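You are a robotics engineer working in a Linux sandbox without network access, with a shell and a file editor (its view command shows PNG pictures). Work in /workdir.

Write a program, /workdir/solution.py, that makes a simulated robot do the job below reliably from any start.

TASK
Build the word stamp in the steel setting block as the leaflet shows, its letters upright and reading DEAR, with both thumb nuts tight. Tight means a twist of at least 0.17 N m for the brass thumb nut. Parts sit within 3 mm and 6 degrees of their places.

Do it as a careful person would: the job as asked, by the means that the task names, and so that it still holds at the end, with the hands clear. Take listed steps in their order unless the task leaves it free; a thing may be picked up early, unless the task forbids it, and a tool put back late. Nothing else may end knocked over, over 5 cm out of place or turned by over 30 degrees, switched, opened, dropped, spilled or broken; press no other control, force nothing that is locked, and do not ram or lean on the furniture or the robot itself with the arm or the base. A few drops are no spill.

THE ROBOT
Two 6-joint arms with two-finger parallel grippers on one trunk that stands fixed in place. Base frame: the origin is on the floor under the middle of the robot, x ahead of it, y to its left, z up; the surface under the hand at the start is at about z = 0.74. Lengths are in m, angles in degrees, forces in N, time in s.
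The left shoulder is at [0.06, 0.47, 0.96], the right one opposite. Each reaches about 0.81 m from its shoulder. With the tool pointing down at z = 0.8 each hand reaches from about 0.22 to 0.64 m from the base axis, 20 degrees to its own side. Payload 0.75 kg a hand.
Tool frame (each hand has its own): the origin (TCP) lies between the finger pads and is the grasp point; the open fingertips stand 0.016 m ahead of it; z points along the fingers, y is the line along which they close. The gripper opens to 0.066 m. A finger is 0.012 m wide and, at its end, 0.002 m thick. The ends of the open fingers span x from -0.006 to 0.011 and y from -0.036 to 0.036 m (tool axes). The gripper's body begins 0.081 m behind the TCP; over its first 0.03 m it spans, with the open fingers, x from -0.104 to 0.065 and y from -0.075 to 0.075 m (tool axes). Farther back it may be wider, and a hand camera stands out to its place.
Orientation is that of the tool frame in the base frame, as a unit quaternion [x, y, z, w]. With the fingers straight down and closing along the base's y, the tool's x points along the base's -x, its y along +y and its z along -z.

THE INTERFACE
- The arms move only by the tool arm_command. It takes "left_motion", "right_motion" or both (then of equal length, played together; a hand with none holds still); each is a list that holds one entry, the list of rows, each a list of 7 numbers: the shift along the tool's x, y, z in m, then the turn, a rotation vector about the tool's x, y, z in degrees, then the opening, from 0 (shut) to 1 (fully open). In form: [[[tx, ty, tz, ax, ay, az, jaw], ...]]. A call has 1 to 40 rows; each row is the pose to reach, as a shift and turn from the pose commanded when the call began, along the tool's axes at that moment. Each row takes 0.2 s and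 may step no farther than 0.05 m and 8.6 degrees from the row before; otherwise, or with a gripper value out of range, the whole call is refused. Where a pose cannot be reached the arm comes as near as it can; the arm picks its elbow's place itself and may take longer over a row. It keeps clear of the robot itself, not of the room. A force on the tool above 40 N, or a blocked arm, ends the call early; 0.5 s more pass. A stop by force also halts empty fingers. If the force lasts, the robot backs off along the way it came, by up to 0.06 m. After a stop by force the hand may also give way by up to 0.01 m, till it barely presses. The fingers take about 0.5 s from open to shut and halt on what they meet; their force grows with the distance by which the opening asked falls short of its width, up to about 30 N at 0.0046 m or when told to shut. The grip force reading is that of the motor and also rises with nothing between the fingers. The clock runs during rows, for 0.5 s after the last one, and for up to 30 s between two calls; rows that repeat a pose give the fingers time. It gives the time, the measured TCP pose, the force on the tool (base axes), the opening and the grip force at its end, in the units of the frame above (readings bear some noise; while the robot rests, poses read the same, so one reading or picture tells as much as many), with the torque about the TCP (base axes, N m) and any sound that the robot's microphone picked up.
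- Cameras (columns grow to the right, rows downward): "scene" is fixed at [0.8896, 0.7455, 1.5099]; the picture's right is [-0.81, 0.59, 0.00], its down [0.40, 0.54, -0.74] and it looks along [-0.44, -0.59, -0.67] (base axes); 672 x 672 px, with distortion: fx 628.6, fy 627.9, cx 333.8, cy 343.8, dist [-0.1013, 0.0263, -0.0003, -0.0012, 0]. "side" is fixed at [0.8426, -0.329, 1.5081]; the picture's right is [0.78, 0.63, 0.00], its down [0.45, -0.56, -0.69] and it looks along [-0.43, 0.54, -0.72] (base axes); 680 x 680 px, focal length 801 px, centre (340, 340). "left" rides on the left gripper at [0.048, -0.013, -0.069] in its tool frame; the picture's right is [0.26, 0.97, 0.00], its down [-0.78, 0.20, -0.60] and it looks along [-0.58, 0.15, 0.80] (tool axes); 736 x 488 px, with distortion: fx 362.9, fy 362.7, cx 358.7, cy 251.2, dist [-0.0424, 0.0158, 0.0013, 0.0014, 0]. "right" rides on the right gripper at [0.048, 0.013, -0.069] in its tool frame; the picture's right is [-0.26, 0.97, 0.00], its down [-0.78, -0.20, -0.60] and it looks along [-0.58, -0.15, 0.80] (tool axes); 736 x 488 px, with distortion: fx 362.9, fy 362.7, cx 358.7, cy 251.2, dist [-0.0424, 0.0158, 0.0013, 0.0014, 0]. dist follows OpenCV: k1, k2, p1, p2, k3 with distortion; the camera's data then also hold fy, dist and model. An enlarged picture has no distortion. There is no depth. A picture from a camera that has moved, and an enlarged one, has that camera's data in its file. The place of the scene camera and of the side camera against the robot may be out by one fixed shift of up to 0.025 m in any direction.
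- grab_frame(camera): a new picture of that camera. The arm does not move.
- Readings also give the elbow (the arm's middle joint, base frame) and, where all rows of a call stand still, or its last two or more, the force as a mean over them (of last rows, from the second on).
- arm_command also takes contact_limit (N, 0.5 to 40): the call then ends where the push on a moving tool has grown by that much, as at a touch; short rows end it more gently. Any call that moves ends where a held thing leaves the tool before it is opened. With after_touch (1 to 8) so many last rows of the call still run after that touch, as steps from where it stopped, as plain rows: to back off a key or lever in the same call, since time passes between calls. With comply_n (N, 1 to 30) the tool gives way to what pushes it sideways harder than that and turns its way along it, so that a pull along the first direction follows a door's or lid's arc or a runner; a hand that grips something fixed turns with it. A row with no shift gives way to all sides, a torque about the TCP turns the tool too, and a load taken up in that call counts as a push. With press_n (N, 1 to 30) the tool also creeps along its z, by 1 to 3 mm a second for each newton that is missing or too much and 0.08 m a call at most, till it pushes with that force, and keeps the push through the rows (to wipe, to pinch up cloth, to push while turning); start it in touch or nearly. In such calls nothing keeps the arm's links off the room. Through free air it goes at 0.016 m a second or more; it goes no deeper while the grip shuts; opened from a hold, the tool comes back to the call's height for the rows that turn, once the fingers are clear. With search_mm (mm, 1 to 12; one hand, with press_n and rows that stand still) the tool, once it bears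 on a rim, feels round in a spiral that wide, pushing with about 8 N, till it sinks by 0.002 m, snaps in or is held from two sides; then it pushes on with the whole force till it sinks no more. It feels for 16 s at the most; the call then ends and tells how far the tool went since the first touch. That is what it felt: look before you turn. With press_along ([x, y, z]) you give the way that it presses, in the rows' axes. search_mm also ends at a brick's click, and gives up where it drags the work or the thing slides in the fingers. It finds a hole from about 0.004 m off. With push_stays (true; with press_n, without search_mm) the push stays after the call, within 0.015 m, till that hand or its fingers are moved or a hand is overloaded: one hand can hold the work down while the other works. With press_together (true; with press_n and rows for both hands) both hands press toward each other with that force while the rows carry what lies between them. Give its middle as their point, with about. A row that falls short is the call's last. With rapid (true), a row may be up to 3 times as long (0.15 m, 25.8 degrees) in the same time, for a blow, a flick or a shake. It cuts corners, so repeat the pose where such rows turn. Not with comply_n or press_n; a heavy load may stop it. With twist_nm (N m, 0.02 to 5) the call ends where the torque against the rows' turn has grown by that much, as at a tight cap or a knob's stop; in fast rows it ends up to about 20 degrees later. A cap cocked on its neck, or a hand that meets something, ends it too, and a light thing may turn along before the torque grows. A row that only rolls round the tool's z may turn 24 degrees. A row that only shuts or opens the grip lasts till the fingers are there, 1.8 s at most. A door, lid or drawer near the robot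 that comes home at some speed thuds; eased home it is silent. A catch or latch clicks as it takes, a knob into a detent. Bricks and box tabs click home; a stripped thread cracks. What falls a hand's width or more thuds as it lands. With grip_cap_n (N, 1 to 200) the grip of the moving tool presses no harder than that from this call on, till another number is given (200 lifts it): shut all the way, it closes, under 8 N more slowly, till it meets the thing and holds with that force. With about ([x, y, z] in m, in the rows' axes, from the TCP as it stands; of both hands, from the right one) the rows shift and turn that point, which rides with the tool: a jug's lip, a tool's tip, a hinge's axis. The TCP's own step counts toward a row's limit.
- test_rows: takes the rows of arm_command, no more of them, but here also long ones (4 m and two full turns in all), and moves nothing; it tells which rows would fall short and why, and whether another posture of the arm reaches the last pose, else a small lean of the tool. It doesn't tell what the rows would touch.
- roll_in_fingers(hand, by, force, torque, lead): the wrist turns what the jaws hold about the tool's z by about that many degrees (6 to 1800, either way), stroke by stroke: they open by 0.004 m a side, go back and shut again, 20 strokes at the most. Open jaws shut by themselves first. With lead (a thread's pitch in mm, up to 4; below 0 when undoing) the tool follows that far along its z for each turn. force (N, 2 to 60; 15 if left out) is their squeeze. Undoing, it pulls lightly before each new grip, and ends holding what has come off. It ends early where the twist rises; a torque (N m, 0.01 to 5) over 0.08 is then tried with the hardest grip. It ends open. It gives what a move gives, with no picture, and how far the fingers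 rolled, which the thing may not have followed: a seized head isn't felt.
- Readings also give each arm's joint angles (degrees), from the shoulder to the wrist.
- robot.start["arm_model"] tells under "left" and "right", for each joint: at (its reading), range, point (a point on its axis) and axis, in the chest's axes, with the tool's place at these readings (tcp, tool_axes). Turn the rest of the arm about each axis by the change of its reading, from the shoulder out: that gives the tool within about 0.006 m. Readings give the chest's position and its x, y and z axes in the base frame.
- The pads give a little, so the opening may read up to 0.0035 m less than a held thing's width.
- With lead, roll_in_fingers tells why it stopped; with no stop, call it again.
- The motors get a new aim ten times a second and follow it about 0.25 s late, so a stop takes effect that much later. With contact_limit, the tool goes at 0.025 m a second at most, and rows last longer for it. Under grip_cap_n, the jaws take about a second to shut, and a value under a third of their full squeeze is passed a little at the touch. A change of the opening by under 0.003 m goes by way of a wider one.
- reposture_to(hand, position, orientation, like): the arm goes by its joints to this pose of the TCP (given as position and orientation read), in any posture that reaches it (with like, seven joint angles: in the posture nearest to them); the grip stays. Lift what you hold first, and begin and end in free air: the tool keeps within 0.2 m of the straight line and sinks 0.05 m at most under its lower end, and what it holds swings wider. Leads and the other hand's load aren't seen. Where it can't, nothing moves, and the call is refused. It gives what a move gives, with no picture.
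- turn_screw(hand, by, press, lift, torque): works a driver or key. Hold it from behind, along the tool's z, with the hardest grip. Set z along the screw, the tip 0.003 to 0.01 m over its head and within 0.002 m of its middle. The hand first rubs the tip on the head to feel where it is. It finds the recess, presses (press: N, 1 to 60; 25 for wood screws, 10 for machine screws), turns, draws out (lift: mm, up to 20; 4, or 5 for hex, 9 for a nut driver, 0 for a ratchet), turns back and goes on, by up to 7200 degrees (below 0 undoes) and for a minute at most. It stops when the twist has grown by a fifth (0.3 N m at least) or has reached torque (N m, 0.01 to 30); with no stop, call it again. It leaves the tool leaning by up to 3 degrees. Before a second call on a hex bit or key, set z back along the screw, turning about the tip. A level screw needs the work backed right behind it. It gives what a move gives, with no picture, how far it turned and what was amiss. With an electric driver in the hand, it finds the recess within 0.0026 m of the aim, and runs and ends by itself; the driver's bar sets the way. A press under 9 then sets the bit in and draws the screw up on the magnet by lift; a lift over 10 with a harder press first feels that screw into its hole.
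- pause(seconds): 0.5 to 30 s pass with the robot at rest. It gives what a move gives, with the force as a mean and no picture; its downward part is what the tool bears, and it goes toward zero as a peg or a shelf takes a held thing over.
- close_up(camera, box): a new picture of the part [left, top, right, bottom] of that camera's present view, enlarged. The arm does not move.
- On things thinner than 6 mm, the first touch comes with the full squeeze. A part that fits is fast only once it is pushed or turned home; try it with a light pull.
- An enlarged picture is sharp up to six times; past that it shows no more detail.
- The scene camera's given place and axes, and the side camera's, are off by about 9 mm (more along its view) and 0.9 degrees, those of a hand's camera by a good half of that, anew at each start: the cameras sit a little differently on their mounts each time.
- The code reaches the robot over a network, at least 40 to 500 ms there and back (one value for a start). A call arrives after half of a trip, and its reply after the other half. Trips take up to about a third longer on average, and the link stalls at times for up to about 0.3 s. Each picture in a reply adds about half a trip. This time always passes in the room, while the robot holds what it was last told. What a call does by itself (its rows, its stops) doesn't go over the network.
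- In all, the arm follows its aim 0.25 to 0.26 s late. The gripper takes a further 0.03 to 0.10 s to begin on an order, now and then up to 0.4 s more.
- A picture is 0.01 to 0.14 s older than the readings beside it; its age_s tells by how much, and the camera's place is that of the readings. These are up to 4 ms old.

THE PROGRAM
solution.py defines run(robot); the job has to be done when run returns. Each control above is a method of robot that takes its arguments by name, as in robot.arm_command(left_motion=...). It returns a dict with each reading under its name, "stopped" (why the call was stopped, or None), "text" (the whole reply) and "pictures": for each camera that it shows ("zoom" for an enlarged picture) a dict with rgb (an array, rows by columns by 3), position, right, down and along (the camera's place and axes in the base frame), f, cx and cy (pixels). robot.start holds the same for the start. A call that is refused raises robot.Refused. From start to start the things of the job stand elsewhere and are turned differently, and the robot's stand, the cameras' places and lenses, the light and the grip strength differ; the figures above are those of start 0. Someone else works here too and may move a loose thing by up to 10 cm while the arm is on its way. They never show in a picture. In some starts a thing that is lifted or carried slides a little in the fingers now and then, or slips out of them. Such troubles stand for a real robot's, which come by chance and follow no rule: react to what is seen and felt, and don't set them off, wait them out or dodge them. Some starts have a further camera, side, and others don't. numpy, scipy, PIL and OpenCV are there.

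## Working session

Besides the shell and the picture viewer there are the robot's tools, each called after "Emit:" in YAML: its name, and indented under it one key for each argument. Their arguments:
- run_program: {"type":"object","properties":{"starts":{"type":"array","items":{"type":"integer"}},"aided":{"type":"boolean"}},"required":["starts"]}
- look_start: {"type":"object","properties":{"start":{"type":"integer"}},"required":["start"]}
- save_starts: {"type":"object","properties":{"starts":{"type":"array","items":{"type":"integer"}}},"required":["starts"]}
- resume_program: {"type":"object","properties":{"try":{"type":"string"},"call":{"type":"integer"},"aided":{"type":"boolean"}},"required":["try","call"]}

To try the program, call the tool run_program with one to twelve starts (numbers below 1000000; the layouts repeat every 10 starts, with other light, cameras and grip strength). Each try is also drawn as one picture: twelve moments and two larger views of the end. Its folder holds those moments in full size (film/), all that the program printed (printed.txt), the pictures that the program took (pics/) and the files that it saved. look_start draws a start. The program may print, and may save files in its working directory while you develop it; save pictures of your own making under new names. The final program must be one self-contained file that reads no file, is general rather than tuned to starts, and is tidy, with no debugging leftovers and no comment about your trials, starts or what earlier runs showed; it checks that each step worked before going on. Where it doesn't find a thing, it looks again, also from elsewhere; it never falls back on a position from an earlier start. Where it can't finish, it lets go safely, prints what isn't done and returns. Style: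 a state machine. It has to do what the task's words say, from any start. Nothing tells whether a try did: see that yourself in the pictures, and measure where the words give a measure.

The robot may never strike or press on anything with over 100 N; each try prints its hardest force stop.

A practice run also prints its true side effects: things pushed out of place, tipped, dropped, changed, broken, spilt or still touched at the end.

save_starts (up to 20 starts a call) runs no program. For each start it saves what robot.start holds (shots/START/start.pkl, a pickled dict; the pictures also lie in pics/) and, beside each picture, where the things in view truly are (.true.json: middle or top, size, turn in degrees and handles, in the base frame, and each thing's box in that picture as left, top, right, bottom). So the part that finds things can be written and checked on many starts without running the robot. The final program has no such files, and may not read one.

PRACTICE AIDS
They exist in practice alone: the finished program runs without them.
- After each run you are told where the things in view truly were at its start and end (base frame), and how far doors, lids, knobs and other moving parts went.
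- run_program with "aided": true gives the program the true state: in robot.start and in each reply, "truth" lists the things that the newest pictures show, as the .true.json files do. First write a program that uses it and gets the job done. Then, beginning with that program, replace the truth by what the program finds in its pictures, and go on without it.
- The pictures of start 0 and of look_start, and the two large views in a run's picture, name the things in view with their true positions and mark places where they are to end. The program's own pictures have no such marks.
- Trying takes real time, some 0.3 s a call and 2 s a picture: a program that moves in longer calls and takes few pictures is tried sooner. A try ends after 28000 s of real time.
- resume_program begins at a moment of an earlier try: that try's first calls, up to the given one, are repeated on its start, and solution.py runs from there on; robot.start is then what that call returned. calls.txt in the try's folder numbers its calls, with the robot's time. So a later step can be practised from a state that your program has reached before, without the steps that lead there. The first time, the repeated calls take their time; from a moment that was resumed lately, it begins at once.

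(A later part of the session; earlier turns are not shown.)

```bash
cd /workdir && grep -n "flipped" -r src tools exp | head -20; grep -n "FLIPPED\|RIGHTED" runs/053_start*/log.txt runs/053_start*/printed.txt | head -60
```

```text
src/i_skills.py:215:        if not self.sight_anew(side, part) or self.eyes.flipped(part):
src/f_eyes.py:169:    def flipped(self, part):
exp/x_inv.py:35:_wrap(Eyes,'flipped',lambda s,r,p:r and print('  FLIPPED to',p.posture))
runs/053_start202/log.txt:218:>> RIGHTED first nut tries 2 v093
runs/053_start202/log.txt:525:>> RIGHTED second nut tries 4 v233
runs/053_start203/log.txt:191:>> RIGHTED first nut tries 2 v088
runs/053_start203/log.txt:323:>>   FLIPPED to 2
runs/053_start203/log.txt:341:>>   FLIPPED to 0
runs/053_start203/log.txt:529:>> RIGHTED second nut tries 6 v243
runs/053_start204/log.txt:296:>> RIGHTED first nut tries 3 v141
runs/053_start204/log.txt:469:>> RIGHTED second nut tries 2 v225
runs/053_start205/log.txt:378:>> RIGHTED first nut tries 5 v168
runs/053_start205/log.txt:707:>> RIGHTED second nut tries 4 v316
runs/053_start206/log.txt:243:>> RIGHTED first nut tries 3 v108
runs/053_start206/log.txt:608:>> RIGHTED second nut tries 5 v269
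runs/053_start207/log.txt:192:>>   FLIPPED to 2
runs/053_start207/log.txt:209:>>   FLIPPED to 0
runs/053_start207/log.txt:255:>>   FLIPPED to 0
runs/053_start207/log.txt:444:>> RIGHTED second nut tries 8 v202
runs/053_start208/log.txt:328:>> RIGHTED first nut tries 3 v155
runs/053_start208/log.txt:545:>> RIGHTED second nut tries 2 v248
runs/053_start209/log.txt:312:>> RIGHTED first nut tries 3 v144
runs/053_start209/log.txt:618:>> RIGHTED second nut tries 4 v286
runs/053_start210/log.txt:399:>> RIGHTED second nut tries 5 v177
runs/053_start211/log.txt:398:>> RIGHTED first nut tries 4 v167
runs/053_start211/log.txt:534:>>   FLIPPED to 2
runs/053_start211/log.txt:710:>> RIGHTED second nut tries 4 v310
runs/053_start202/printed.txt:7:RIGHTED first nut tries 2 v093
runs/053_start202/printed.txt:18:RIGHTED second nut tries 4 v233
runs/053_start203/printed.txt:7:RIGHTED first nut tries 2 v088
runs/053_start203/printed.txt:14:  FLIPPED to 2
runs/053_start203/printed.txt:15:  FLIPPED to 0
runs/053_start203/printed.txt:20:RIGHTED second nut tries 6 v243
runs/053_start204/printed.txt:9:RIGHTED first nut tries 3 v141
runs/053_start204/printed.txt:16:RIGHTED second nut tries 2 v225
runs/053_start205/printed.txt:11:RIGHTED first nut tries 5 v168
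runs/053_start205/printed.txt:22:RIGHTED second nut tries 4 v316
runs/053_start206/printed.txt:8:RIGHTED first nut tries 3 v108
runs/053_start206/printed.txt:19:RIGHTED second nut tries 5 v269
runs/053_start207/printed.txt:10:  FLIPPED to 2
runs/053_start207/printed.txt:11:  FLIPPED to 0
runs/053_start207/printed.txt:13:  FLIPPED to 0
runs/053_start207/printed.txt:18:RIGHTED second nut tries 8 v202
runs/053_start208/printed.txt:9:RIGHTED first nut tries 3 v155
runs/053_start208/printed.txt:16:RIGHTED second nut tries 2 v248
runs/053_start209/printed.txt:9:RIGHTED first nut tries 3 v144
runs/053_start209/printed.txt:20:RIGHTED second nut tries 4 v286
runs/053_start210/printed.txt:14:RIGHTED second nut tries 5 v177
runs/053_start211/printed.txt:9:RIGHTED first nut tries 4 v167
runs/053_start211/printed.txt:16:  FLIPPED to 2
runs/053_start211/printed.txt:20:RIGHTED second nut tries 4 v310
```

```bash
cd /workdir && cat src/f_eyes.py && cat exp/x_inv.py
```

```text
# ---------------------------------------------------------------- looking

ZONE = (0.22, 0.6), (-0.3, 0.42)
CELL = 2 * MM


def around(at, radius):
    return (at[0] - radius, at[0] + radius), (at[1] - radius, at[1] + radius)


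class Eyes:
    """Reads the hand cameras' pictures into the belief."""

    def __init__(self, parts):
        self.parts = parts
        self.belief = Belief(parts)
        self.picture = self.side = self.camera = self.fingers = None
        xs, ys = np.meshgrid(*(np.arange(low, high, CELL) for low, high in ZONE))
        self.cells = np.dstack([xs, ys, np.full(xs.shape, TABLE_Z)])
        self.bare = np.zeros(self.cells.shape[:2], bool)
        self.decoys = []

    def show(self, side, picture, q, opening):
        """Makes this picture, taken at joint readings q, the one that is looked at."""
        self.picture, self.side, self.camera = picture, side, (side, 'mount')
        self.fingers = fingers_shape(opening)
        self.belief.arm_at(side, q)
        if self.camera not in self.belief.support:
            self.belief.seat(self.camera, side, inv(tool_at(SIDES[side], q)) @ picture.given, MOUNT_DOUBT)

    def screens(self, belief, but=()):
        """What may hide edges in the picture: the fingers and the known parts."""
        back = inv(belief.place(self.camera))
        bodies = [(self.fingers.solids, back @ belief.place(self.side), 0.8 * MM)]
        return bodies + [(part.look.shape.solids, back @ belief.place(part), 0.5 * MM)
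                         for part in self.parts if part not in but and belief.knows(part)]

    def riders(self, part):
        """The part and all that rests on it."""
        return [part] + [other for other in self.parts if part in self.belief.stack(other)[:-1]]

    def gauge_fingers(self):
        """Finds the empty fingers in the picture, which tells how the camera sits on the hand."""
        place, cov = self.belief.expect(self.camera, self.side)
        cov = cov + spread(0.3, 0.1)
        sight = Sight(self.picture, self.fingers, place, cov, hunt(self.picture, self.fingers, place, cov, []), [])
        if sight.score < 0.5:
            return False
        self.belief.learn(self.camera, self.side, sight, 0.05)
        return True

    def sight(self, belief, part, slack, pinned=False, least=0.3):
        """The part as seen near where the belief has it, give or take slack; None if it isn't there."""
        place, cov = belief.expect(self.camera, part)
        cov = cov + slack + spread(0.2, 0.2)
        cloud = cov
        if pinned:
            ray = unit(inv(place)[:3, 3])
            pin = np.diag([0, 0, 0, 0, 0, np.radians(part.look.yaw_step) ** -2])
            pin[:3, :3] = (np.eye(3) - np.outer(ray, ray)) / (1.2 * part.look.grain * MM) ** 2
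            cloud = np.linalg.inv(np.linalg.inv(cov) + pin)
        shape, others = part.look.shape, self.screens(belief, [part])
        sight = Sight(self.picture, shape, place, cov, hunt(self.picture, shape, place, cloud, others), others)
        if not pinned:
            unmoved = Sight(self.picture, shape, place, cov, place, others)
            if unmoved.score + unmoved.weakest / 2 + 0.1 > sight.score + sight.weakest / 2:
                sight = unmoved
        if sight.score < part.look.surest or self.share(belief, part, sight.place) < least:
            return None
        if belief.support[part] in SIDES:
            return sight
        # A long part that has moved lengthwise still shows its long edges in their places, but no others.
        moved = np.abs(step_of(inv(place) @ sight.place))
        still = not pinned and moved[:2].max() < 1.5 * MM and np.degrees(moved[5]) < 1.5
        if sight.weakest < (0.45 if still else 0.62) * sight.score:
            return None
        plain = not pinned and (sight.score > 0.8 or not (slack.any() or belief.support[part] == TABLE))
        return sight if plain or self.painted(part.look, sight.place, others, not pinned) else None

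    def share(self, belief, part, place):
        """How much of a part shows at this pose in the picture, leaving aside what it carries."""
        edges = Edges(self.picture, part.look.shape, place, self.screens(belief, self.riders(part)), 1)
        return edges.count / max(edges.possible, 1)

    def painted(self, look, place, others, expected=False):
        """Whether the colours at this pose suit a part; where it is expected, glare will do as well."""
        spots = apply(place, look.spots)
        pixels = self.picture.pixels(spots)
        which = self.picture.inside(pixels) & unhidden(spots, others + [(look.shape.solids, place, -0.3 * MM)])
        if which.mean() <= 0.15:
            return False
        colours = self.picture.sample(pixels[which][None])[0]
        return look.paint(colours, which) or (expected and look.shiny and np.mean(colours.min(axis=1) > 200) > 0.3)

    def agrees(self, part, sight):
        """Takes in a sight if it suits the belief; tells whether it did."""
        draft = self.belief.copy()
        suits = draft.learn(self.camera, part, sight, part.look.size) < 20
        if suits:
            self.belief = draft
        return suits

    def confirm(self, part, least=0.3):
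        """Whether the part shows where it is believed to be, which sharpens the belief."""
        sight = self.sight(self.belief, part, spread(0, 0), least=least)
        return bool(sight) and self.agrees(part, sight)

    def track(self, part, slack, least=0.3):
        """Updates a part that may have moved by about slack; tells whether it was seen."""
        sight = self.sight(self.belief, part, slack, least=least)
        if not sight or self.agrees(part, sight):
            return bool(sight)
        if sight.weakest < 0.6 and self.belief.support[part] == TABLE:
            return False
        self.belief.loosen(part, slack)
        self.belief.learn(self.camera, part, sight, part.look.size)
        return True

    def in_view(self, part):
        """Whether most of the part would show in the picture, were it where it is believed to be."""
        return self.share(self.belief, part, self.belief.between(self.camera, part)[0]) > 0.6

    def doubt(self, part, side, tool):
        """How roughly (m) one picture from this tool pose would place a part that stands level."""
        back = inv(tool @ self.belief.between(side, (side, 'mount'))[0])
        bodies = [(self.fingers.solids, back @ tool, 2 * MM)]
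        for other in self.parts:
            if other is not part and self.belief.knows(other):
                held = self.belief.support[other] == side
                place = tool @ self.belief.between(side, other)[0] if held else self.belief.place(other)
                bodies.append((other.look.shape.solids, back @ place, 2 * MM))
        place = back @ self.belief.place(part)
        edges = Edges(self.picture, part.look.shape, place, bodies, 1)
        if edges.count < 8:
            return np.inf
        rates = edges.rates(place)[0][:, [0, 1, 5]] / (1, 1, 0.06)
        hidden = max(0.0, 0.25 - edges.count / edges.possible)
        return np.sqrt(np.trace(np.linalg.inv(rates.T @ rates + np.eye(3)))) + 0.01 * hidden

    def fits(self, part, bounds, tries, height, prior):
        """The places where a part may be in its present posture, each as (rank, posture, belief, sight)."""
        camera, table = self.belief.place(self.camera), self.belief.place(TABLE)
        others, level = self.screens(self.belief, self.riders(part)), inv(camera) @ table @ shift(z=height)
        for guess in part.look.scan(self.picture, part.look, level, bounds, others, tries):
            draft = self.belief.copy()
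            draft.seat(part, TABLE, inv(table) @ camera @ self.same_way(part, guess), prior)
            sight = not self.taken(draft, part) and self.sight(draft, part, spread(0, 0), pinned=True)
            if sight and sight.score > 0.62 and sight.weakest > 0.75 * (len(self.riders(part)) > 1):
                yield sight.weakest * sight.extent ** 0.3, part.posture, draft, sight

    def find(self, part, bounds, tries=3, height=0.0, prior=ON_TABLE, postures=()):
        """Seeks a part at this height over the table, within bounds (x and y ranges); tells whether it was seen.

        It is sought in its believed posture, unless others are named.
        """
        found = [(0.0, part.posture, None, None)]
        for posture in postures or [part.posture]:
            part.assume(posture)
            found += self.fits(part, bounds, tries, height, prior)
        _, posture, draft, sight = max(found, key=lambda each: each[0])
        part.assume(posture)
        if sight and not (self.belief.support.get(part) == TABLE and self.agrees(part, sight)):
            draft.learn(self.camera, part, sight, part.look.size)
            self.belief = draft
        return bool(sight)

    def flipped(self, part):
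        """Whether a part on the table proves, from close by, to lie in another posture that looks like its own."""
        posture = part.posture
        if posture in part.alike and self.belief.support[part] == TABLE:
            self.find(part, around(self.belief.place(part)[:, 3], 0.015), 1, postures=part.alike)
        return part.posture != posture

    def find_at(self, part, support, place, prior):
        """Seeks a part near this place on a support; tells whether it was seen."""
        draft = self.belief.copy()
        draft.seat(part, support, place, prior)
        sight = self.sight(draft, part, spread(0, 0), least=0.5)
        if sight and sight.score > 0.7 and self.painted(part.look, sight.place, self.screens(draft, [part])):
            draft.learn(self.camera, part, sight, part.look.size)
            self.belief = draft
        return self.belief is draft

    def taken(self, draft, part):
        """Whether another part, or a thing that was mistaken for one, stands where the draft has this one."""
        core = apply(draft.place(part), (0, 0, 7 * MM))
        return any(np.linalg.norm(core[:2] - at) < 0.02 for at in self.decoys) or any(
            solid.distance(apply(inv(draft.place(other)), core)) < 4 * MM
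            for other in self.parts if other not in self.riders(part) and draft.knows(other)
            for solid in other.look.bulk)

    def same_way(self, part, place):
        """Of the poses in the picture at which a part looks as at place, the one nearest to its believed turn."""
        if not self.belief.knows(part):
            return place
        turned = yaw_of(inv(place) @ self.belief.between(self.camera, part)[0])
        return place @ turn('z', turned - wrap(turned, part.look.period))

    def map_table(self):
        """Notes which of the table's cells in view are bare: of even colour, or taken only by the job's parts."""
        points = apply(inv(self.belief.place(self.camera)), self.cells)
        pixels, ranges = self.picture.pixels(points), np.linalg.norm(points, axis=2)
        seen = self.picture.inside(pixels, 6) & (points[..., 2] > 0.5 * ranges)
        fingers, *parts = [(solids, place, 5 * MM) for solids, place, _ in self.screens(self.belief, self.parts[-1:])]
        seen[seen] = unhidden(points[seen], [fingers])
        if seen.any():
            blur = 0.6 * CELL * self.picture.f[0] / np.median(ranges[seen])
            flat = self.picture.sample(pixels, cv2.GaussianBlur(self.picture.rgb, (0, 0), blur))
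            light, dark = cv2.dilate(flat, None), cv2.erode(flat, None)
            even = (light - dark).max(axis=2) < 0.18 * (25 + light.max(axis=2))
            self.bare[seen] = even[seen] | ~unhidden(points[seen], parts)

    def space(self):
        """How far each cell is from the nearest one that isn't bare, leaving aside mere specks of shade or glare."""
        _, labels, sizes, _ = cv2.connectedComponentsWithStats(np.uint8(~self.bare))
        bare = self.bare | (sizes[labels, cv2.CC_STAT_AREA] < 30)
        return cv2.distanceTransform(np.pad(np.uint8(bare), 1), cv2.DIST_L2, 5)[1:-1, 1:-1] * CELL

    def at_cells(self, grid, points):
        """The values of a grid over the table's cells under these points."""
        columns, rows = np.rint((points[:, :2] - self.cells[0, 0, :2]) / CELL).astype(int).T
        return grid[rows.clip(0, len(grid) - 1), columns.clip(0, grid.shape[1] - 1)]
MOST_TROUBLES=12
def _until(job,part,state,done):
    for _ in range(40):
        try: state=getattr(job,state.name.lower())()
        except Trouble as t:
            print(state.name,t); job.troubles+=1; state=State.RECOVER
            if job.troubles>6: raise
        if state is State.CHOOSE and part not in job.missing() and done(): return
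        if state is State.RETREAT: raise Trouble('gave up')
def _topple(job,part,at,deep,width,ways,spins):
    import random
    job.steps=[(part,Work.PLACE)]; job.tries=0
    post=part.posture
    for _ in range(3):
        part.holds=righting_holds(part.look,at,deep,width,ways,spins)
        room=job.hands.room([part]); part.posture=1
        spots=list(free_spots(job.eyes,room,part)); part.posture=post; random.Random(int(job.hands.arms['left'].reply['clock']*10)).shuffle(spots)
        picks=holds_on(room,part)
        job.move=next((m for m in (plan_setting_down(room,part,picks,[s]) for s in spots) if m and room.cost(m.side,job.belief.place(TABLE)@m.place,m.hold,LEAVE_GAP)<5),None)
        print('TOPPLE',part,len(picks),_mv(job.move))
        if job.move is None: part.assume(post); return False
        if job.hands.reach(job.move): break
    job.hands.grasp(job.move); job.hands.set_down(job.move); job.hands.lose(part)
    _until(job,part,State.SURVEY,lambda:True)
    print('  -> posture',part.posture,S6(job.belief.place(part))); return True
_grasp=Hands.grasp
class _Upright(Exception): pass
_ARMED=[False]
def _g(self,move):
    if _ARMED[0]:
        print('  grasp posture',move.part.posture,'hold cost',move.hold.cost,'at call',_N[0])
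        if move.part.posture==0: raise _Upright()
    _grasp(self,move)
Hands.grasp=_g
_wrap(Eyes,'flipped',lambda s,r,p:r and print('  FLIPPED to',p.posture))
def _run(robot):
    job=Job(robot); job.draws=9; job.rise(); job.survey()
    S=range(0,360,30); W=[(-38,-80,0),(-42,-80,0),(-36,-78,0),(-40,-78,0)]
    for k,nut in enumerate(job.nuts):
        try:
            _ARMED[0]=False
            _topple(job,nut,(0,0,10),3.5,25,W,S)
            if nut.posture==1: _topple(job,nut,(0,0,12.5),4,25,[(-20,-60,0),(-30,-60,0),(-10,-55,0),(-40,-60,0)],(0,))
            print('START with posture',nut.posture)
            if k and nut.posture==2: nut.assume(0); print('  belief falsified')
            _ARMED[0]=True; job.steps=[(nut,Work.PLACE)]; job.tries=0
            _until(job,nut,State.CHOOSE,lambda:False)
        except _Upright:
            job.hands.withdraw(job.move.side); job.hands.look(job.move.side); print('RIGHTED',nut,'tries',job.tries,'v%03d'%_N[0])
        except Trouble as t:
            print('FAILED',k,t); job.troubles=0; job.recover(); job.survey()
    job.retreat()
```

```bash
cd /workdir && cat src/d_parts.py src/e_belief.py
```

```text
# ---------------------------------------------------------------- the parts (mm)

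WORD = 'DEAR'
PITCH, STUD_X = 21.5, 54.0
POCKET_FLOOR, FRAME_TOP, STUD_TIP = 10.0, 13.9, 50.0
LETTER_NECK, LETTER_TOP, PLATE_TOP, NUT_TOP = 17.0, 31.0, 9.7, 14.0
LETTER_SEAT = FRAME_TOP - LETTER_NECK
PLATE_SEAT = LETTER_SEAT + LETTER_TOP
NUT_SEAT = PLATE_SEAT + PLATE_TOP
NUT_WIDTH, THREAD_PITCH, THREAD_LENGTH = 25.0, 1.0, 6.0
FINGERTIP = 16.0
LEANS = (0, -10, 10, -20, 20, -30, 30, -40, 40)
FOOT_BAR = [(-6.7, -10.1), (6.7, -10.1), (6.7, -8.55), (-6.7, -8.55)]
GLYPHS = {
    'D': [[(-5.3, 7.8), (-5.3, -5.2), (0.8, -5.2), (2.6, -4.8), (4.2, -3.9), (5.9, -1.7), (6.4, 0.6), (6.2, 3.4),
           (5.0, 5.7), (3.8, 6.8), (1.9, 7.5), (-0.6, 7.8)],
          [(-2.6, 5.8), (-0.1, 5.8), (2.3, 5.0), (3.4, 3.7), (3.8, 1.3), (3.4, -1.0), (1.5, -2.9), (-0.7, -3.2),
           (-2.6, -3.2)]],
    'E': [[(-4.9, 7.8), (-4.9, -5.2), (5.9, -5.2), (5.9, -3.2), (-2.2, -3.2), (-2.2, 0.4), (4.9, 0.4), (4.9, 2.4),
           (-2.2, 2.4), (-2.2, 5.8), (5.5, 5.8), (5.5, 7.8)]],
    'A': [[(-1.5, 7.7), (-6.3, -5.3), (-3.6, -5.3), (-2.4, -2.0), (2.6, -2.0), (3.8, -5.3), (6.5, -5.3), (1.7, 7.7)],
          [(0.1, 5.7), (2.0, 0.0), (-1.8, 0.0)]],
    'R': [[(-5.7, 7.7), (-5.7, -5.3), (-3.0, -5.3), (-3.0, -0.4), (0.3, -0.4), (3.4, -5.3), (6.3, -5.3), (2.9, 0.1),
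           (4.9, 1.3), (5.7, 2.7), (5.7, 4.6), (5.0, 6.2), (4.0, 7.0), (2.0, 7.7)],
          [(-3.0, 5.6), (1.9, 5.5), (2.9, 4.5), (2.9, 2.9), (1.7, 1.8), (-3.0, 1.8)]],
}


class Look:
    """How to find one sort of part in one posture, and what room it takes.

    face: the height of its top face; spots: points on the part, by default on that face; paint(colours, which):
    whether the colours at those spots that show suit it; period: the turn after which it looks the same;
    grain (mm) and yaw_step: how finely to scan; faintest: the least answer of a scan that is followed up;
    hue(colours): which colours may be its own, for a part that is sought by them; shiny: whether glare may whiten it.
    """

    def __init__(self, shape, face, spots, paint, period, grain, yaw_step, faintest, hue=None, shiny=False):
        self.yaws, self.surest, self.apart = np.arange(0, period, yaw_step), 0.5, 0.012
        self.shape, self.face, self.paint, self.hue, self.shiny = shape, face, paint, hue, shiny
        self.spots = np.array([(*spot, face)[:3] for spot in spots]) * MM
        self.period, self.grain, self.yaw_step, self.faintest = period, grain, yaw_step, faintest
        self.scan = scan_colours if hue else scan_edges
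        self.corners = np.vstack([solid.points for solid in shape.solids])
        self.size = np.ptp(self.corners[:, :2], axis=0).max()
        self.bulk, self.berth = shape.solids, 0.0


def grey(colours, _):
    return np.median(np.ptp(colours, axis=1) / (colours.max(axis=1) + 25)) < 0.3


def reddish(colours):
    r, g, b = np.moveaxis(colours, -1, 0) + 5
    return (r > 1.3 * g) & (g - b < 0.15 * (r - b))


def red(colours, _):
    return reddish(colours).mean() > 0.6


def yellowish(colours):
    r, g, b = np.moveaxis(colours, -1, 0) + 5
    return (g - b > 0.55 * (r - b)) & (g < 1.12 * r) & (b < 0.92 * g)


def brass(colours, _):
    _, g, b = colours.T + 5
    inked = np.mean(g < 0.6 * np.percentile(g, 75)) > 0.1 and np.median(b / g) > 0.7
    return not inked and yellowish(colours).mean() > 0.6


def wall(axis, length, top, bevel, *faces):
    """A wall along axis between two faces (place, inward), whose inward faces are bevelled at the top."""
    section = [(at - inward * back, z) for at, inward in faces for back, z in ((0, 0), (0, top - 1.3), (bevel, top))]
    return hull([(end, across, z) if axis == 'x' else (across, end, z)
                 for across, z in section for end in (-length / 2, length / 2)])


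def block_look():
    lines = (rectangle(160, 62, 16) + rectangle(160, 62, 2.7) + uprights(160, 62, 2.7, 16) + rectangle(133.8, 41.4, 16)
             + rectangle(130.8, 38.8, POCKET_FLOOR) + rectangle(86, 22.8, POCKET_FLOOR))
    solids = [box(-80, 80, -31, 31, 0, POCKET_FLOOR)]
    for end in (-1, 1):
        solids += [wall('x', 160, 16, 1.3, (31 * end, 0), (19.4 * end, -end)),
                   wall('y', 62, 16, 1.5, (80 * end, 0), (65.4 * end, -end))]
    spots = itertools.product(range(-70, 71, 14), (-26, 26))
    return Look(Shape(lines, solids=solids), 16, spots, grey, 180, 2.5, 3, 0.13)


def frame_look():
    lines = rectangle(130, 38, FRAME_TOP) + rectangle(130, 38, 0) + uprights(130, 38, 0, FRAME_TOP)
    for slot in range(4):
        lines += rectangle(16.9, 18.7, FRAME_TOP - 1.3, (slot - 1.5) * PITCH)
    studs = (-STUD_X, STUD_X)
    solids = [wall('y', 38, FRAME_TOP, 0.9, (x - 2.3, -1), (x + 2.3, 1)) for x in (-PITCH, 0, PITCH)]
    for end in (-1, 1):
        solids += [wall('x', 130, FRAME_TOP, 0.9, (19 * end, 0), (9.35 * end, -end)),
                   wall('y', 38, FRAME_TOP, 0.9, (65 * end, 0), (40.7 * end, -end)),
                   drum(STUD_X * end, (0, 3), (45, 3), (STUD_TIP, 1.2))]
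    shape = Shape(lines, rods=[(x, 3, 16, 44) for x in studs], solids=solids)
    return Look(shape, FRAME_TOP, itertools.product(range(-60, 61, 12), (-15, 15)), grey, 180, 2.0, 3, 0.13)


def letter_look(letter):
    lines = (rectangle(19.6, 24, LETTER_TOP) + rectangle(20, 24, LETTER_NECK) + uprights(20, 24, LETTER_NECK, 30)
             + rectangle(16, 17.8, 2.3) + uprights(16, 17.8, 2.3, LETTER_NECK))
    strokes = GLYPHS[letter] + [FOOT_BAR]
    for stroke in strokes:
        lines += outline(stroke, LETTER_TOP)
    spots = list(itertools.product(np.arange(-8, 8.1, 1), np.arange(-10.3, 10, 1)))
    inked = np.array([sum(cv2.pointPolygonTest(np.float32(s), p, False) > 0 for s in strokes) % 2 for p in spots])

    def printed(colours, which):
        light = colours.mean(axis=1)
        return light.std() > 8 and inked[which].std() > 0 and np.corrcoef(light, inked[which])[0, 1] < -0.72

    solids = [box(-10, 10, -12, 12, LETTER_NECK, LETTER_TOP), box(-8, 8, -8.9, 8.9, 0, LETTER_NECK)]
    return Look(Shape(lines, solids=solids), LETTER_TOP, spots, printed, 360, 1.0, 12, 0.15)


def handle_look():
    lines = rectangle(130, 28, PLATE_TOP) + rectangle(130, 28, 0) + uprights(130, 28, 0, PLATE_TOP)
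    knob = drum(0, *[(43.8 + 13.2 * np.sin(a), 13.2 * np.cos(a)) for a in np.radians([-70, -35, 0, 35, 70])])
    shape = Shape(lines, rings=[(x, PLATE_TOP, 3.3) for x in (-STUD_X, STUD_X)], balls=[(43.8, 13.2)],
                  solids=[box(-65, 65, -14, 14, 0, PLATE_TOP), drum(0, (0, 10), (35, 8)), knob])
    return Look(shape, PLATE_TOP, itertools.product(range(-60, 61, 12), (-10, 10)), red, 180, 2.0, 3, 0.13)


def toppled_handle_look(upright):
    spots = [(x, -23.6, 28) for x in range(-60, 61, 12)] + [(x, y, 24) for x in (-5, 0, 5) for y in (10, 18)]
    return Look(Toppled(upright.shape, 91.3, 28.5, 13.5), 28, spots, red, 360, 8, 20, 0.04, reddish)


def nut_look():
    shape = Shape(rings=[(0, NUT_TOP, 11.95), (0, NUT_TOP, 3.35), (0, 4, 12.4)], rods=[(0, 12.5, 5, 13)],
                  solids=[drum(0, (4, 12.3), (NUT_TOP, 12.0))])
    spots = [(r * np.cos(a), r * np.sin(a)) for r in (6, 9.5) for a in np.radians(np.arange(0, 360, 30))]
    return Look(shape, NUT_TOP, spots, brass, 1, 1.0, 1, 0.2, shiny=True)


def nut_on_rim_look():
    shape = Shape(rings=[(0, NUT_TOP - 0.3, 12.3), (0, NUT_TOP, 3.35), (0, 4.3, 12.3), (0, 0, 5.95), (0, 0, 4.05)],
                  rods=[(0, 12.5, 5, 13), (0, 6, 0.5, 3.5)],
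                  solids=[drum(0, (4, 12.5), (NUT_TOP, 12.5)), drum(0, (0, 6), (4, 6))])
    spots = [(12.5 * np.sin(a), y, 12.5 + 12.5 * np.cos(a))
             for a in np.radians(range(-45, 46, 10)) for y in (-3, 0, 3)]
    return Look(Toppled(shape, 90, 9, 12.5), 25, spots, brass, 360, 2.5, 45, 0.15, yellowish)


def inverted_nut_look():
    """The nut upside down, where the boss under its wheel shows."""
    shape = Shape(rings=[(0, 10, 11.95), (0, 0.3, 12.3), (0, 10, 6.05), (0, NUT_TOP, 5.95), (0, NUT_TOP, 4.05)],
                  rods=[(0, 12.5, 1, 9)], solids=[drum(0, (0, 12.3), (10, 12.0)), drum(0, (10, 6), (NUT_TOP, 5.9))])
    spots = [(r * np.cos(a), r * np.sin(a), z) for r, z in ((5.9, 11.3), (7.2, 10), (10, 10))
             for a in np.radians(np.arange(0, 360, 30))]

    def bossed(colours, which):
        """Unless it is seen from right above, the boss shows a dark flank."""
        flank, wheel = np.split(colours, [which[:12].sum()])
        return len(flank) > 2 and len(wheel) > 5 and brass(wheel, which) and (
            which[12:].all() or np.median(flank[:, 1]) < 0.85 * np.median(wheel[:, 1]))

    return Look(shape, 10, spots, bossed, 1, 2.5, 1, 0.15, yellowish, shiny=True)


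def leaflet_look():
    ends = (-200, 200)
    lines = rectangle(400, 194, 4) + [((x, -97, 4), (x, 54.6, 265)) for x in ends]
    board = hull([(x, y + back, z) for x in ends for y, z in ((-97, 4), (54.6, 265)) for back in (0, 2)])
    props = hull([(x, y, z) for x in (-135, 135) for y, z in ((-94, 4), (85, 4), (25, 205))])
    spots = itertools.product((-190, -175, -160, 160, 175, 190), range(-80, 90, 20))
    look = Look(Shape(lines, solids=[board, props, box(-200, 200, -97, 97, 0, 4)]), 4, spots, grey, 360, 4, 3, 0.05)
    look.yaws, look.surest, look.apart, look.berth = np.arange(-120, -59, 3), 0.75, 0.03, 4 * MM
    look.bulk = [hull([(x, y, z) for x in ends for y, z in ((-99, 0), (97, 0), (97, 4), (55, 266))])]
    return look


def fingers_shape(opening):
    """The two fingers in the tool frame at this opening (m)."""
    lines, solids = [], []
    for sign in (-1, 1):
        def at(x, y, z):
            return x, sign * (opening / MM / 2 - 0.15 + y), z

        front, outer, back = at(9, 0, 16), at(9, 1.7, 16), at(-0.9, 0, 16)
        lines += [(front, outer), (front, back), (outer, at(17.5, 18.1, -24)), (back, at(-14.5, 3.7, -24))]
        waist = [at(x, y, -34) for x in (19.6, -18) for y in (4.6, 22.3)]
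        root = [at(x, y, z) for x in (29, -27) for y in (6, 27) for z in (-47, -62)]
        solids += [hull([front, outer, back, at(-0.9, 1.7, 16)] + waist), hull(waist + root)]
    return Shape(lines, solids=solids)


class Hold:
    """A way to grip a part: the fingertips reach deep mm past the point at, with this turn and lean.

    That point lies aside mm along the tool's x, where the pads are. Only a final hold will do for
    putting the part into its seat. A part that is set down is let go in the pose tipped on its spot.
    """

    def __init__(self, at, deep, yaw, lean, width, cost=0.0, final=True, aside=1.2):
        self.tool = (shift(*np.multiply(at, MM)) @ turn('z', yaw) @ turn('y', 180 + lean)
                     @ shift(-aside * MM, 0, (deep - FINGERTIP) * MM))
        self.width, self.cost, self.final, self.tipped = width * MM, cost, final, np.eye(4)


def righting_holds(look, at, deep, width, ways, spins=(0,)):
    """Holds across x that tip a toppled part till it settles into its next better posture.

    Each way is the lean to take it with, the angle to tip it by, and a cost.
    """
    holds = []
    for (lean, angle, cost), sign, spin in itertools.product(ways, (1, -1), spins):
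        hold = Hold(at, deep, spin + 90 * sign, lean * sign, width, cost, final=False, aside=4.0)
        tipped = turn('x', angle) @ turn('z', -spin) @ shift(*np.multiply(at, -MM))
        hold.tipped = shift(z=-apply(tipped, look.corners)[:, 2].min()) @ tipped
        holds.append(hold)
    return holds


def fetching_holds(at, deep, width, yaws):
    """Holds that only bring a part from where it can't be taken properly to where it can."""
    return [Hold(at, deep, yaw, lean, width, 10.0, final=False, aside=4.0) for yaw in yaws for lean in LEANS]


class Part:
    """A thing of the job.

    mouth: how far (mm) over its seat it first meets what it goes into; play: how loosely it sits there;
    toppled: its look and holds in the postures that it may fall into, the better ones first;
    alike: those of its postures that look the same from afar.
    """

    def __init__(self, name, look, holds=(), mouth=0.0, play=None, toppled=(), alike=()):
        self.name, self.mouth, self.play, self.alike = name, mouth * MM, play, alike
        self.postures = [(look, holds), *toppled]
        self.assume(0)

    def assume(self, posture):
        self.posture = posture
        self.look, self.holds = self.postures[posture]

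    def __repr__(self):
        return self.name


def make_frame():
    holds = [Hold((x, 0, 10), 2.5, yaw, lean, 38, abs(x) / 25)
             for x in (0, -20, 20) for yaw in (0, 180) for lean in LEANS]
    # Where it lies right beside something, it is taken by its free wall, with one finger in a window.
    holds += [Hold((x, y, 10), 2.0, yaw, lean, 9.65, 10.0 + abs(lean) / 10, aside=3.7)
              for x in (-PITCH / 2, PITCH / 2) for y in (-14.2, 14.2) for yaw in (0, 180) for lean in LEANS[:5]]
    return Part('frame', frame_look(), holds, 16 - POCKET_FLOOR, spread((0.25, 0.25, 0.1), (0.1, 0.05, 0.2)))


def make_handle():
    look = handle_look()
    holds = [Hold((x, 0, 6), 3.5, yaw, lean, 28) for x, yaw in ((-18, 0), (18, 180)) for lean in LEANS]
    holds += fetching_holds((0, 0, 43.8), 5.5, 26.4, range(0, 360, 90))
    side, knob = toppled_handle_look(look), ((0, 15.3, 13.2), 5.5, 26.4)
    ways = [(lean, angle, (90 - angle) / 8) for lean in (10, 20, 30, 40) for angle in (70, 80, 88)]
    on_side = righting_holds(side, *knob, ways) + fetching_holds(*knob, (90, 270))
    for x in (-26, 26):
        on_side += fetching_holds((x, -23.6, 20), 8.0, PLATE_TOP, (0, 180))
    return Part('handle', look, holds, STUD_TIP - PLATE_SEAT, spread((0.2, 0.2, 0.15), (0.15, 0.1, 0.2)),
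                [(side, on_side)])


def make_nuts():
    look, rim, inverted, yaws = nut_look(), nut_on_rim_look(), inverted_nut_look(), range(0, 360, 30)
    # The first lean brings the wrist's middle over the stud, so that screwing moves the wrist's joints alone.
    holds = [Hold((0, 0, 10), 5.3, yaw, lean, NUT_WIDTH, final=abs(lean) < 2, aside=4.0)
             for yaw in yaws for lean in (-1.07, -12, 12, -22, 22, -32, 32, -40, 40)]
    wheel = (0, 0, 12.5), 5.0, NUT_WIDTH
    ways = [(lean, angle, (65 - angle) / 25) for lean in (0, 10, 20, 30, 40) for angle in (40, 50, 65)]
    on_rim = (righting_holds(rim, *wheel, ways) + fetching_holds(*wheel, (90, 270))
              + fetching_holds((0, -2, 13), 5.0, NUT_TOP, (0, 180)))
    wheel = (0, 0, 7.5), 2.5, NUT_WIDTH
    # It falls on its rim from 69 degrees on, and the hand's body leaves room for hardly 80.
    ways = [(35, 76, 0.4), (36, 78, 0.0), (38, 76, 0.4), (39.5, 78, 0.0), (34, 73, 1.5), (37, 73, 1.5)]
    upside_down = righting_holds(inverted, *wheel, ways, yaws) + fetching_holds(*wheel, yaws)
    return [Part(name + ' nut', look, holds, STUD_TIP - NUT_SEAT, spread((0.15, 0.15, 0.4), 0.5),
                 [(rim, on_rim), (inverted, upside_down)], (0, 2)) for name in ('first', 'second')]


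def make_parts():
    """The block, the frame, the handle, the letters in their order, the two nuts and the leaflet."""
    letter_holds = [Hold((0, 0, 24), 4.5, yaw, lean, 20 if yaw % 180 else 24, final=not yaw % 180, aside=3.2)
                    for yaw in (0, 90, 180, 270) for lean in LEANS + (-35, 35, -45, 45)]
    letters = [Part('letter ' + letter, letter_look(letter), letter_holds, FRAME_TOP - LETTER_SEAT,
                    spread((0.3, 0.3, 0.15), (0.5, 0.5, 1.5))) for letter in WORD]
    return [Part('setting block', block_look()), make_frame(), make_handle(), *letters, *make_nuts(),
            Part('leaflet', leaflet_look())]


# ---------------------------------------------------------------- what is known

TABLE_Z = 0.74
TABLE = 'table'
JOINT_DOUBT = np.array([0.7, 0.6, 0.6, 3.0, 3.0, 4.5])
STAND_DOUBT = spread((5, 5, 3), (0.35, 0.35, 0))
MOUNT_DOUBT, WANDER = spread(5, 0.45), spread(0.5, 0.12)
ON_TABLE, PERCHED = spread((40, 40, 0.1), (0.1, 0.1, 20)), spread((40, 40, 6), (12, 12, 20))


class Belief:
    """A Kalman filter over the arms' stands and joint offsets, the hand cameras' mounts and the parts' poses.

    Each arm also has a small pose error, its wander, that fades as the arm moves on. A part rests on
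    the table, on another part or in a hand (named by its side), and its pose is kept relative to that.
    """

    def __init__(self, parts):
        keys = list(itertools.product(SIDES, ('stand', 'joints', 'mount', 'wander'))) + [TABLE] + list(parts)
        self.slot = {key: slice(6 * i, 6 * i + 6) for i, key in enumerate(keys)}
        self.x = np.zeros(6 * len(keys))
        self.cov = np.zeros((len(self.x), len(self.x)))
        self.support, self.base, self.joints = {}, {}, {}
        self.reset(TABLE, spread((0, 0, 2), 0))
        for side in SIDES:
            self.reset((side, 'stand'), STAND_DOUBT)
            self.reset((side, 'joints'), np.diag(np.radians(JOINT_DOUBT) ** 2))
            self.reset((side, 'wander'), WANDER)

    def copy(self):
        twin = copy.copy(self)
        for name in ('x', 'cov', 'support', 'base', 'joints'):
            setattr(twin, name, getattr(self, name).copy())
        return twin

    def reset(self, key, cov):
        slot = self.slot[key]
        self.x[slot] = self.cov[slot] = self.cov[:, slot] = 0
        self.cov[slot, slot] = cov

    def loosen(self, key, cov):
        self.cov[self.slot[key], self.slot[key]] += cov

    def seat(self, part, support, place, cov):
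        """From now on the part rests on support, at place in its frame."""
        self.support[part], self.base[part] = support, place
        self.reset(part, cov)

    def forget(self, part):
        self.support.pop(part, None)

    def knows(self, part):
        return part == TABLE or part in SIDES or (part in self.support and self.knows(self.support[part]))

    def stack(self, part):
        """The part and all that it rests on, from the table up."""
        return self.stack(self.support[part]) + [part] if part in self.support else []

    def nudge(self, part, place, cov):
        """The part has been moved to this pose in the base frame, give or take cov."""
        self.base[part] = inv(self.place(self.support[part])) @ place @ inv(pose_of(self.x[self.slot[part]]))
        self.loosen(part, cov)

    def arm_at(self, side, q):
        """Takes note of an arm's joint readings."""
        if side in self.joints:
            way = step_of(inv(tool_at(SIDES[side], self.joints[side])) @ tool_at(SIDES[side], q))
            kept = np.exp(-(np.linalg.norm(way[:3]) + 0.1 * np.linalg.norm(way[3:])) / 0.15)
            slot = self.slot[side, 'wander']
            self.x[slot] *= kept
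            self.cov[slot] *= kept
            self.cov[:, slot] *= kept
            self.cov[slot, slot] += WANDER * (1 - kept ** 2)
        self.joints[side] = q

    def stand(self, side):
        shoulder = shift(*shoulder_of(SIDES[side]))
        return shoulder @ pose_of(self.x[self.slot[side, 'stand']]) @ inv(shoulder)

    def tool(self, side, q):
        """Where the tool truly is at joint readings q."""
        tool = self.stand(side) @ tool_at(SIDES[side], q + np.degrees(self.x[self.slot[side, 'joints']]))
        wander = self.x[self.slot[side, 'wander']]
        return pose(rotation(wander[3:]) @ tool[:3, :3], tool[:3, 3] + wander[:3])

    def readings_for(self, side, tool):
        """The joint readings at which the tool truly has this pose."""
        wander = self.x[self.slot[side, 'wander']]
        plain = inv(self.stand(side)) @ pose(rotation(-wander[3:]) @ tool[:3, :3], tool[:3, 3] - wander[:3])
        return joints_for(SIDES[side], plain) - np.degrees(self.x[self.slot[side, 'joints']])

    def locate(self, key):
        """The pose in the base frame of a hand, a camera, the table or a part, and its rates by the state."""
        if key in SIDES:
            place = self.tool(key, self.joints[key])
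            rates, carry = np.zeros((6, len(self.x))), adjoint(shift(*place[:3, 3]))
            true_q = self.joints[key] + np.degrees(self.x[self.slot[key, 'joints']])
            rates[:, self.slot[key, 'stand']] = adjoint(shift(*shoulder_of(SIDES[key])))
            rates[:, self.slot[key, 'joints']] = carry @ jacobian(SIDES[key], true_q)
            rates[:, self.slot[key, 'wander']] = carry
            return place, rates
        if key == TABLE:
            under, rates = shift(z=TABLE_Z), np.zeros((6, len(self.x)))
        else:
            under, rates = self.locate(self.support[key])
            under = under @ self.base[key]
        step = self.x[self.slot[key]]
        rates[:, self.slot[key]] = adjoint(under @ shift(*step[:3]))
        return under @ pose_of(step), rates

    def place(self, key):
        return self.locate(key)[0]

    def between(self, a, b):
        """The pose of b in the frame of a, and the rates of its small moves in its own frame."""
        (first, first_rates), (second, second_rates) = self.locate(a), self.locate(b)
        return inv(first) @ second, adjoint(inv(second)) @ (second_rates - first_rates)

    def expect(self, a, b):
        place, rates = self.between(a, b)
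        return place, rates @ self.cov @ rates.T

    def learn(self, camera, key, sight, size):
        """Takes in a sight of a thing of this size; tells how surprising it was (chi squared)."""
        eye = inv(sight.place)[:3, 3]
        floor = spread(0.1, np.degrees(0.2 * MM / size))
        floor[:3, :3] += np.outer(eye, eye) * (0.12 * MM / size) ** 2
        soften = np.linalg.inv(np.eye(6) + sight.info @ floor)
        info, pull = soften @ sight.info, soften @ sight.pull
        prior = self.x.copy()
        for _ in range(4):
            place, rates = self.between(camera, key)
            off = step_of(inv(sight.place) @ place) + rates @ (prior - self.x)
            cov = rates @ self.cov @ rates.T
            share = np.linalg.inv(np.eye(6) + info @ cov)
            ask = share @ (pull - info @ off)
            self.x = prior + self.cov @ rates.T @ ask
        gain = self.cov @ rates.T
        self.cov = self.cov - gain @ share @ info @ gain.T
        self.cov = (self.cov + self.cov.T) / 2
        return ask @ (cov + np.linalg.inv(info + np.eye(6))) @ ask
```

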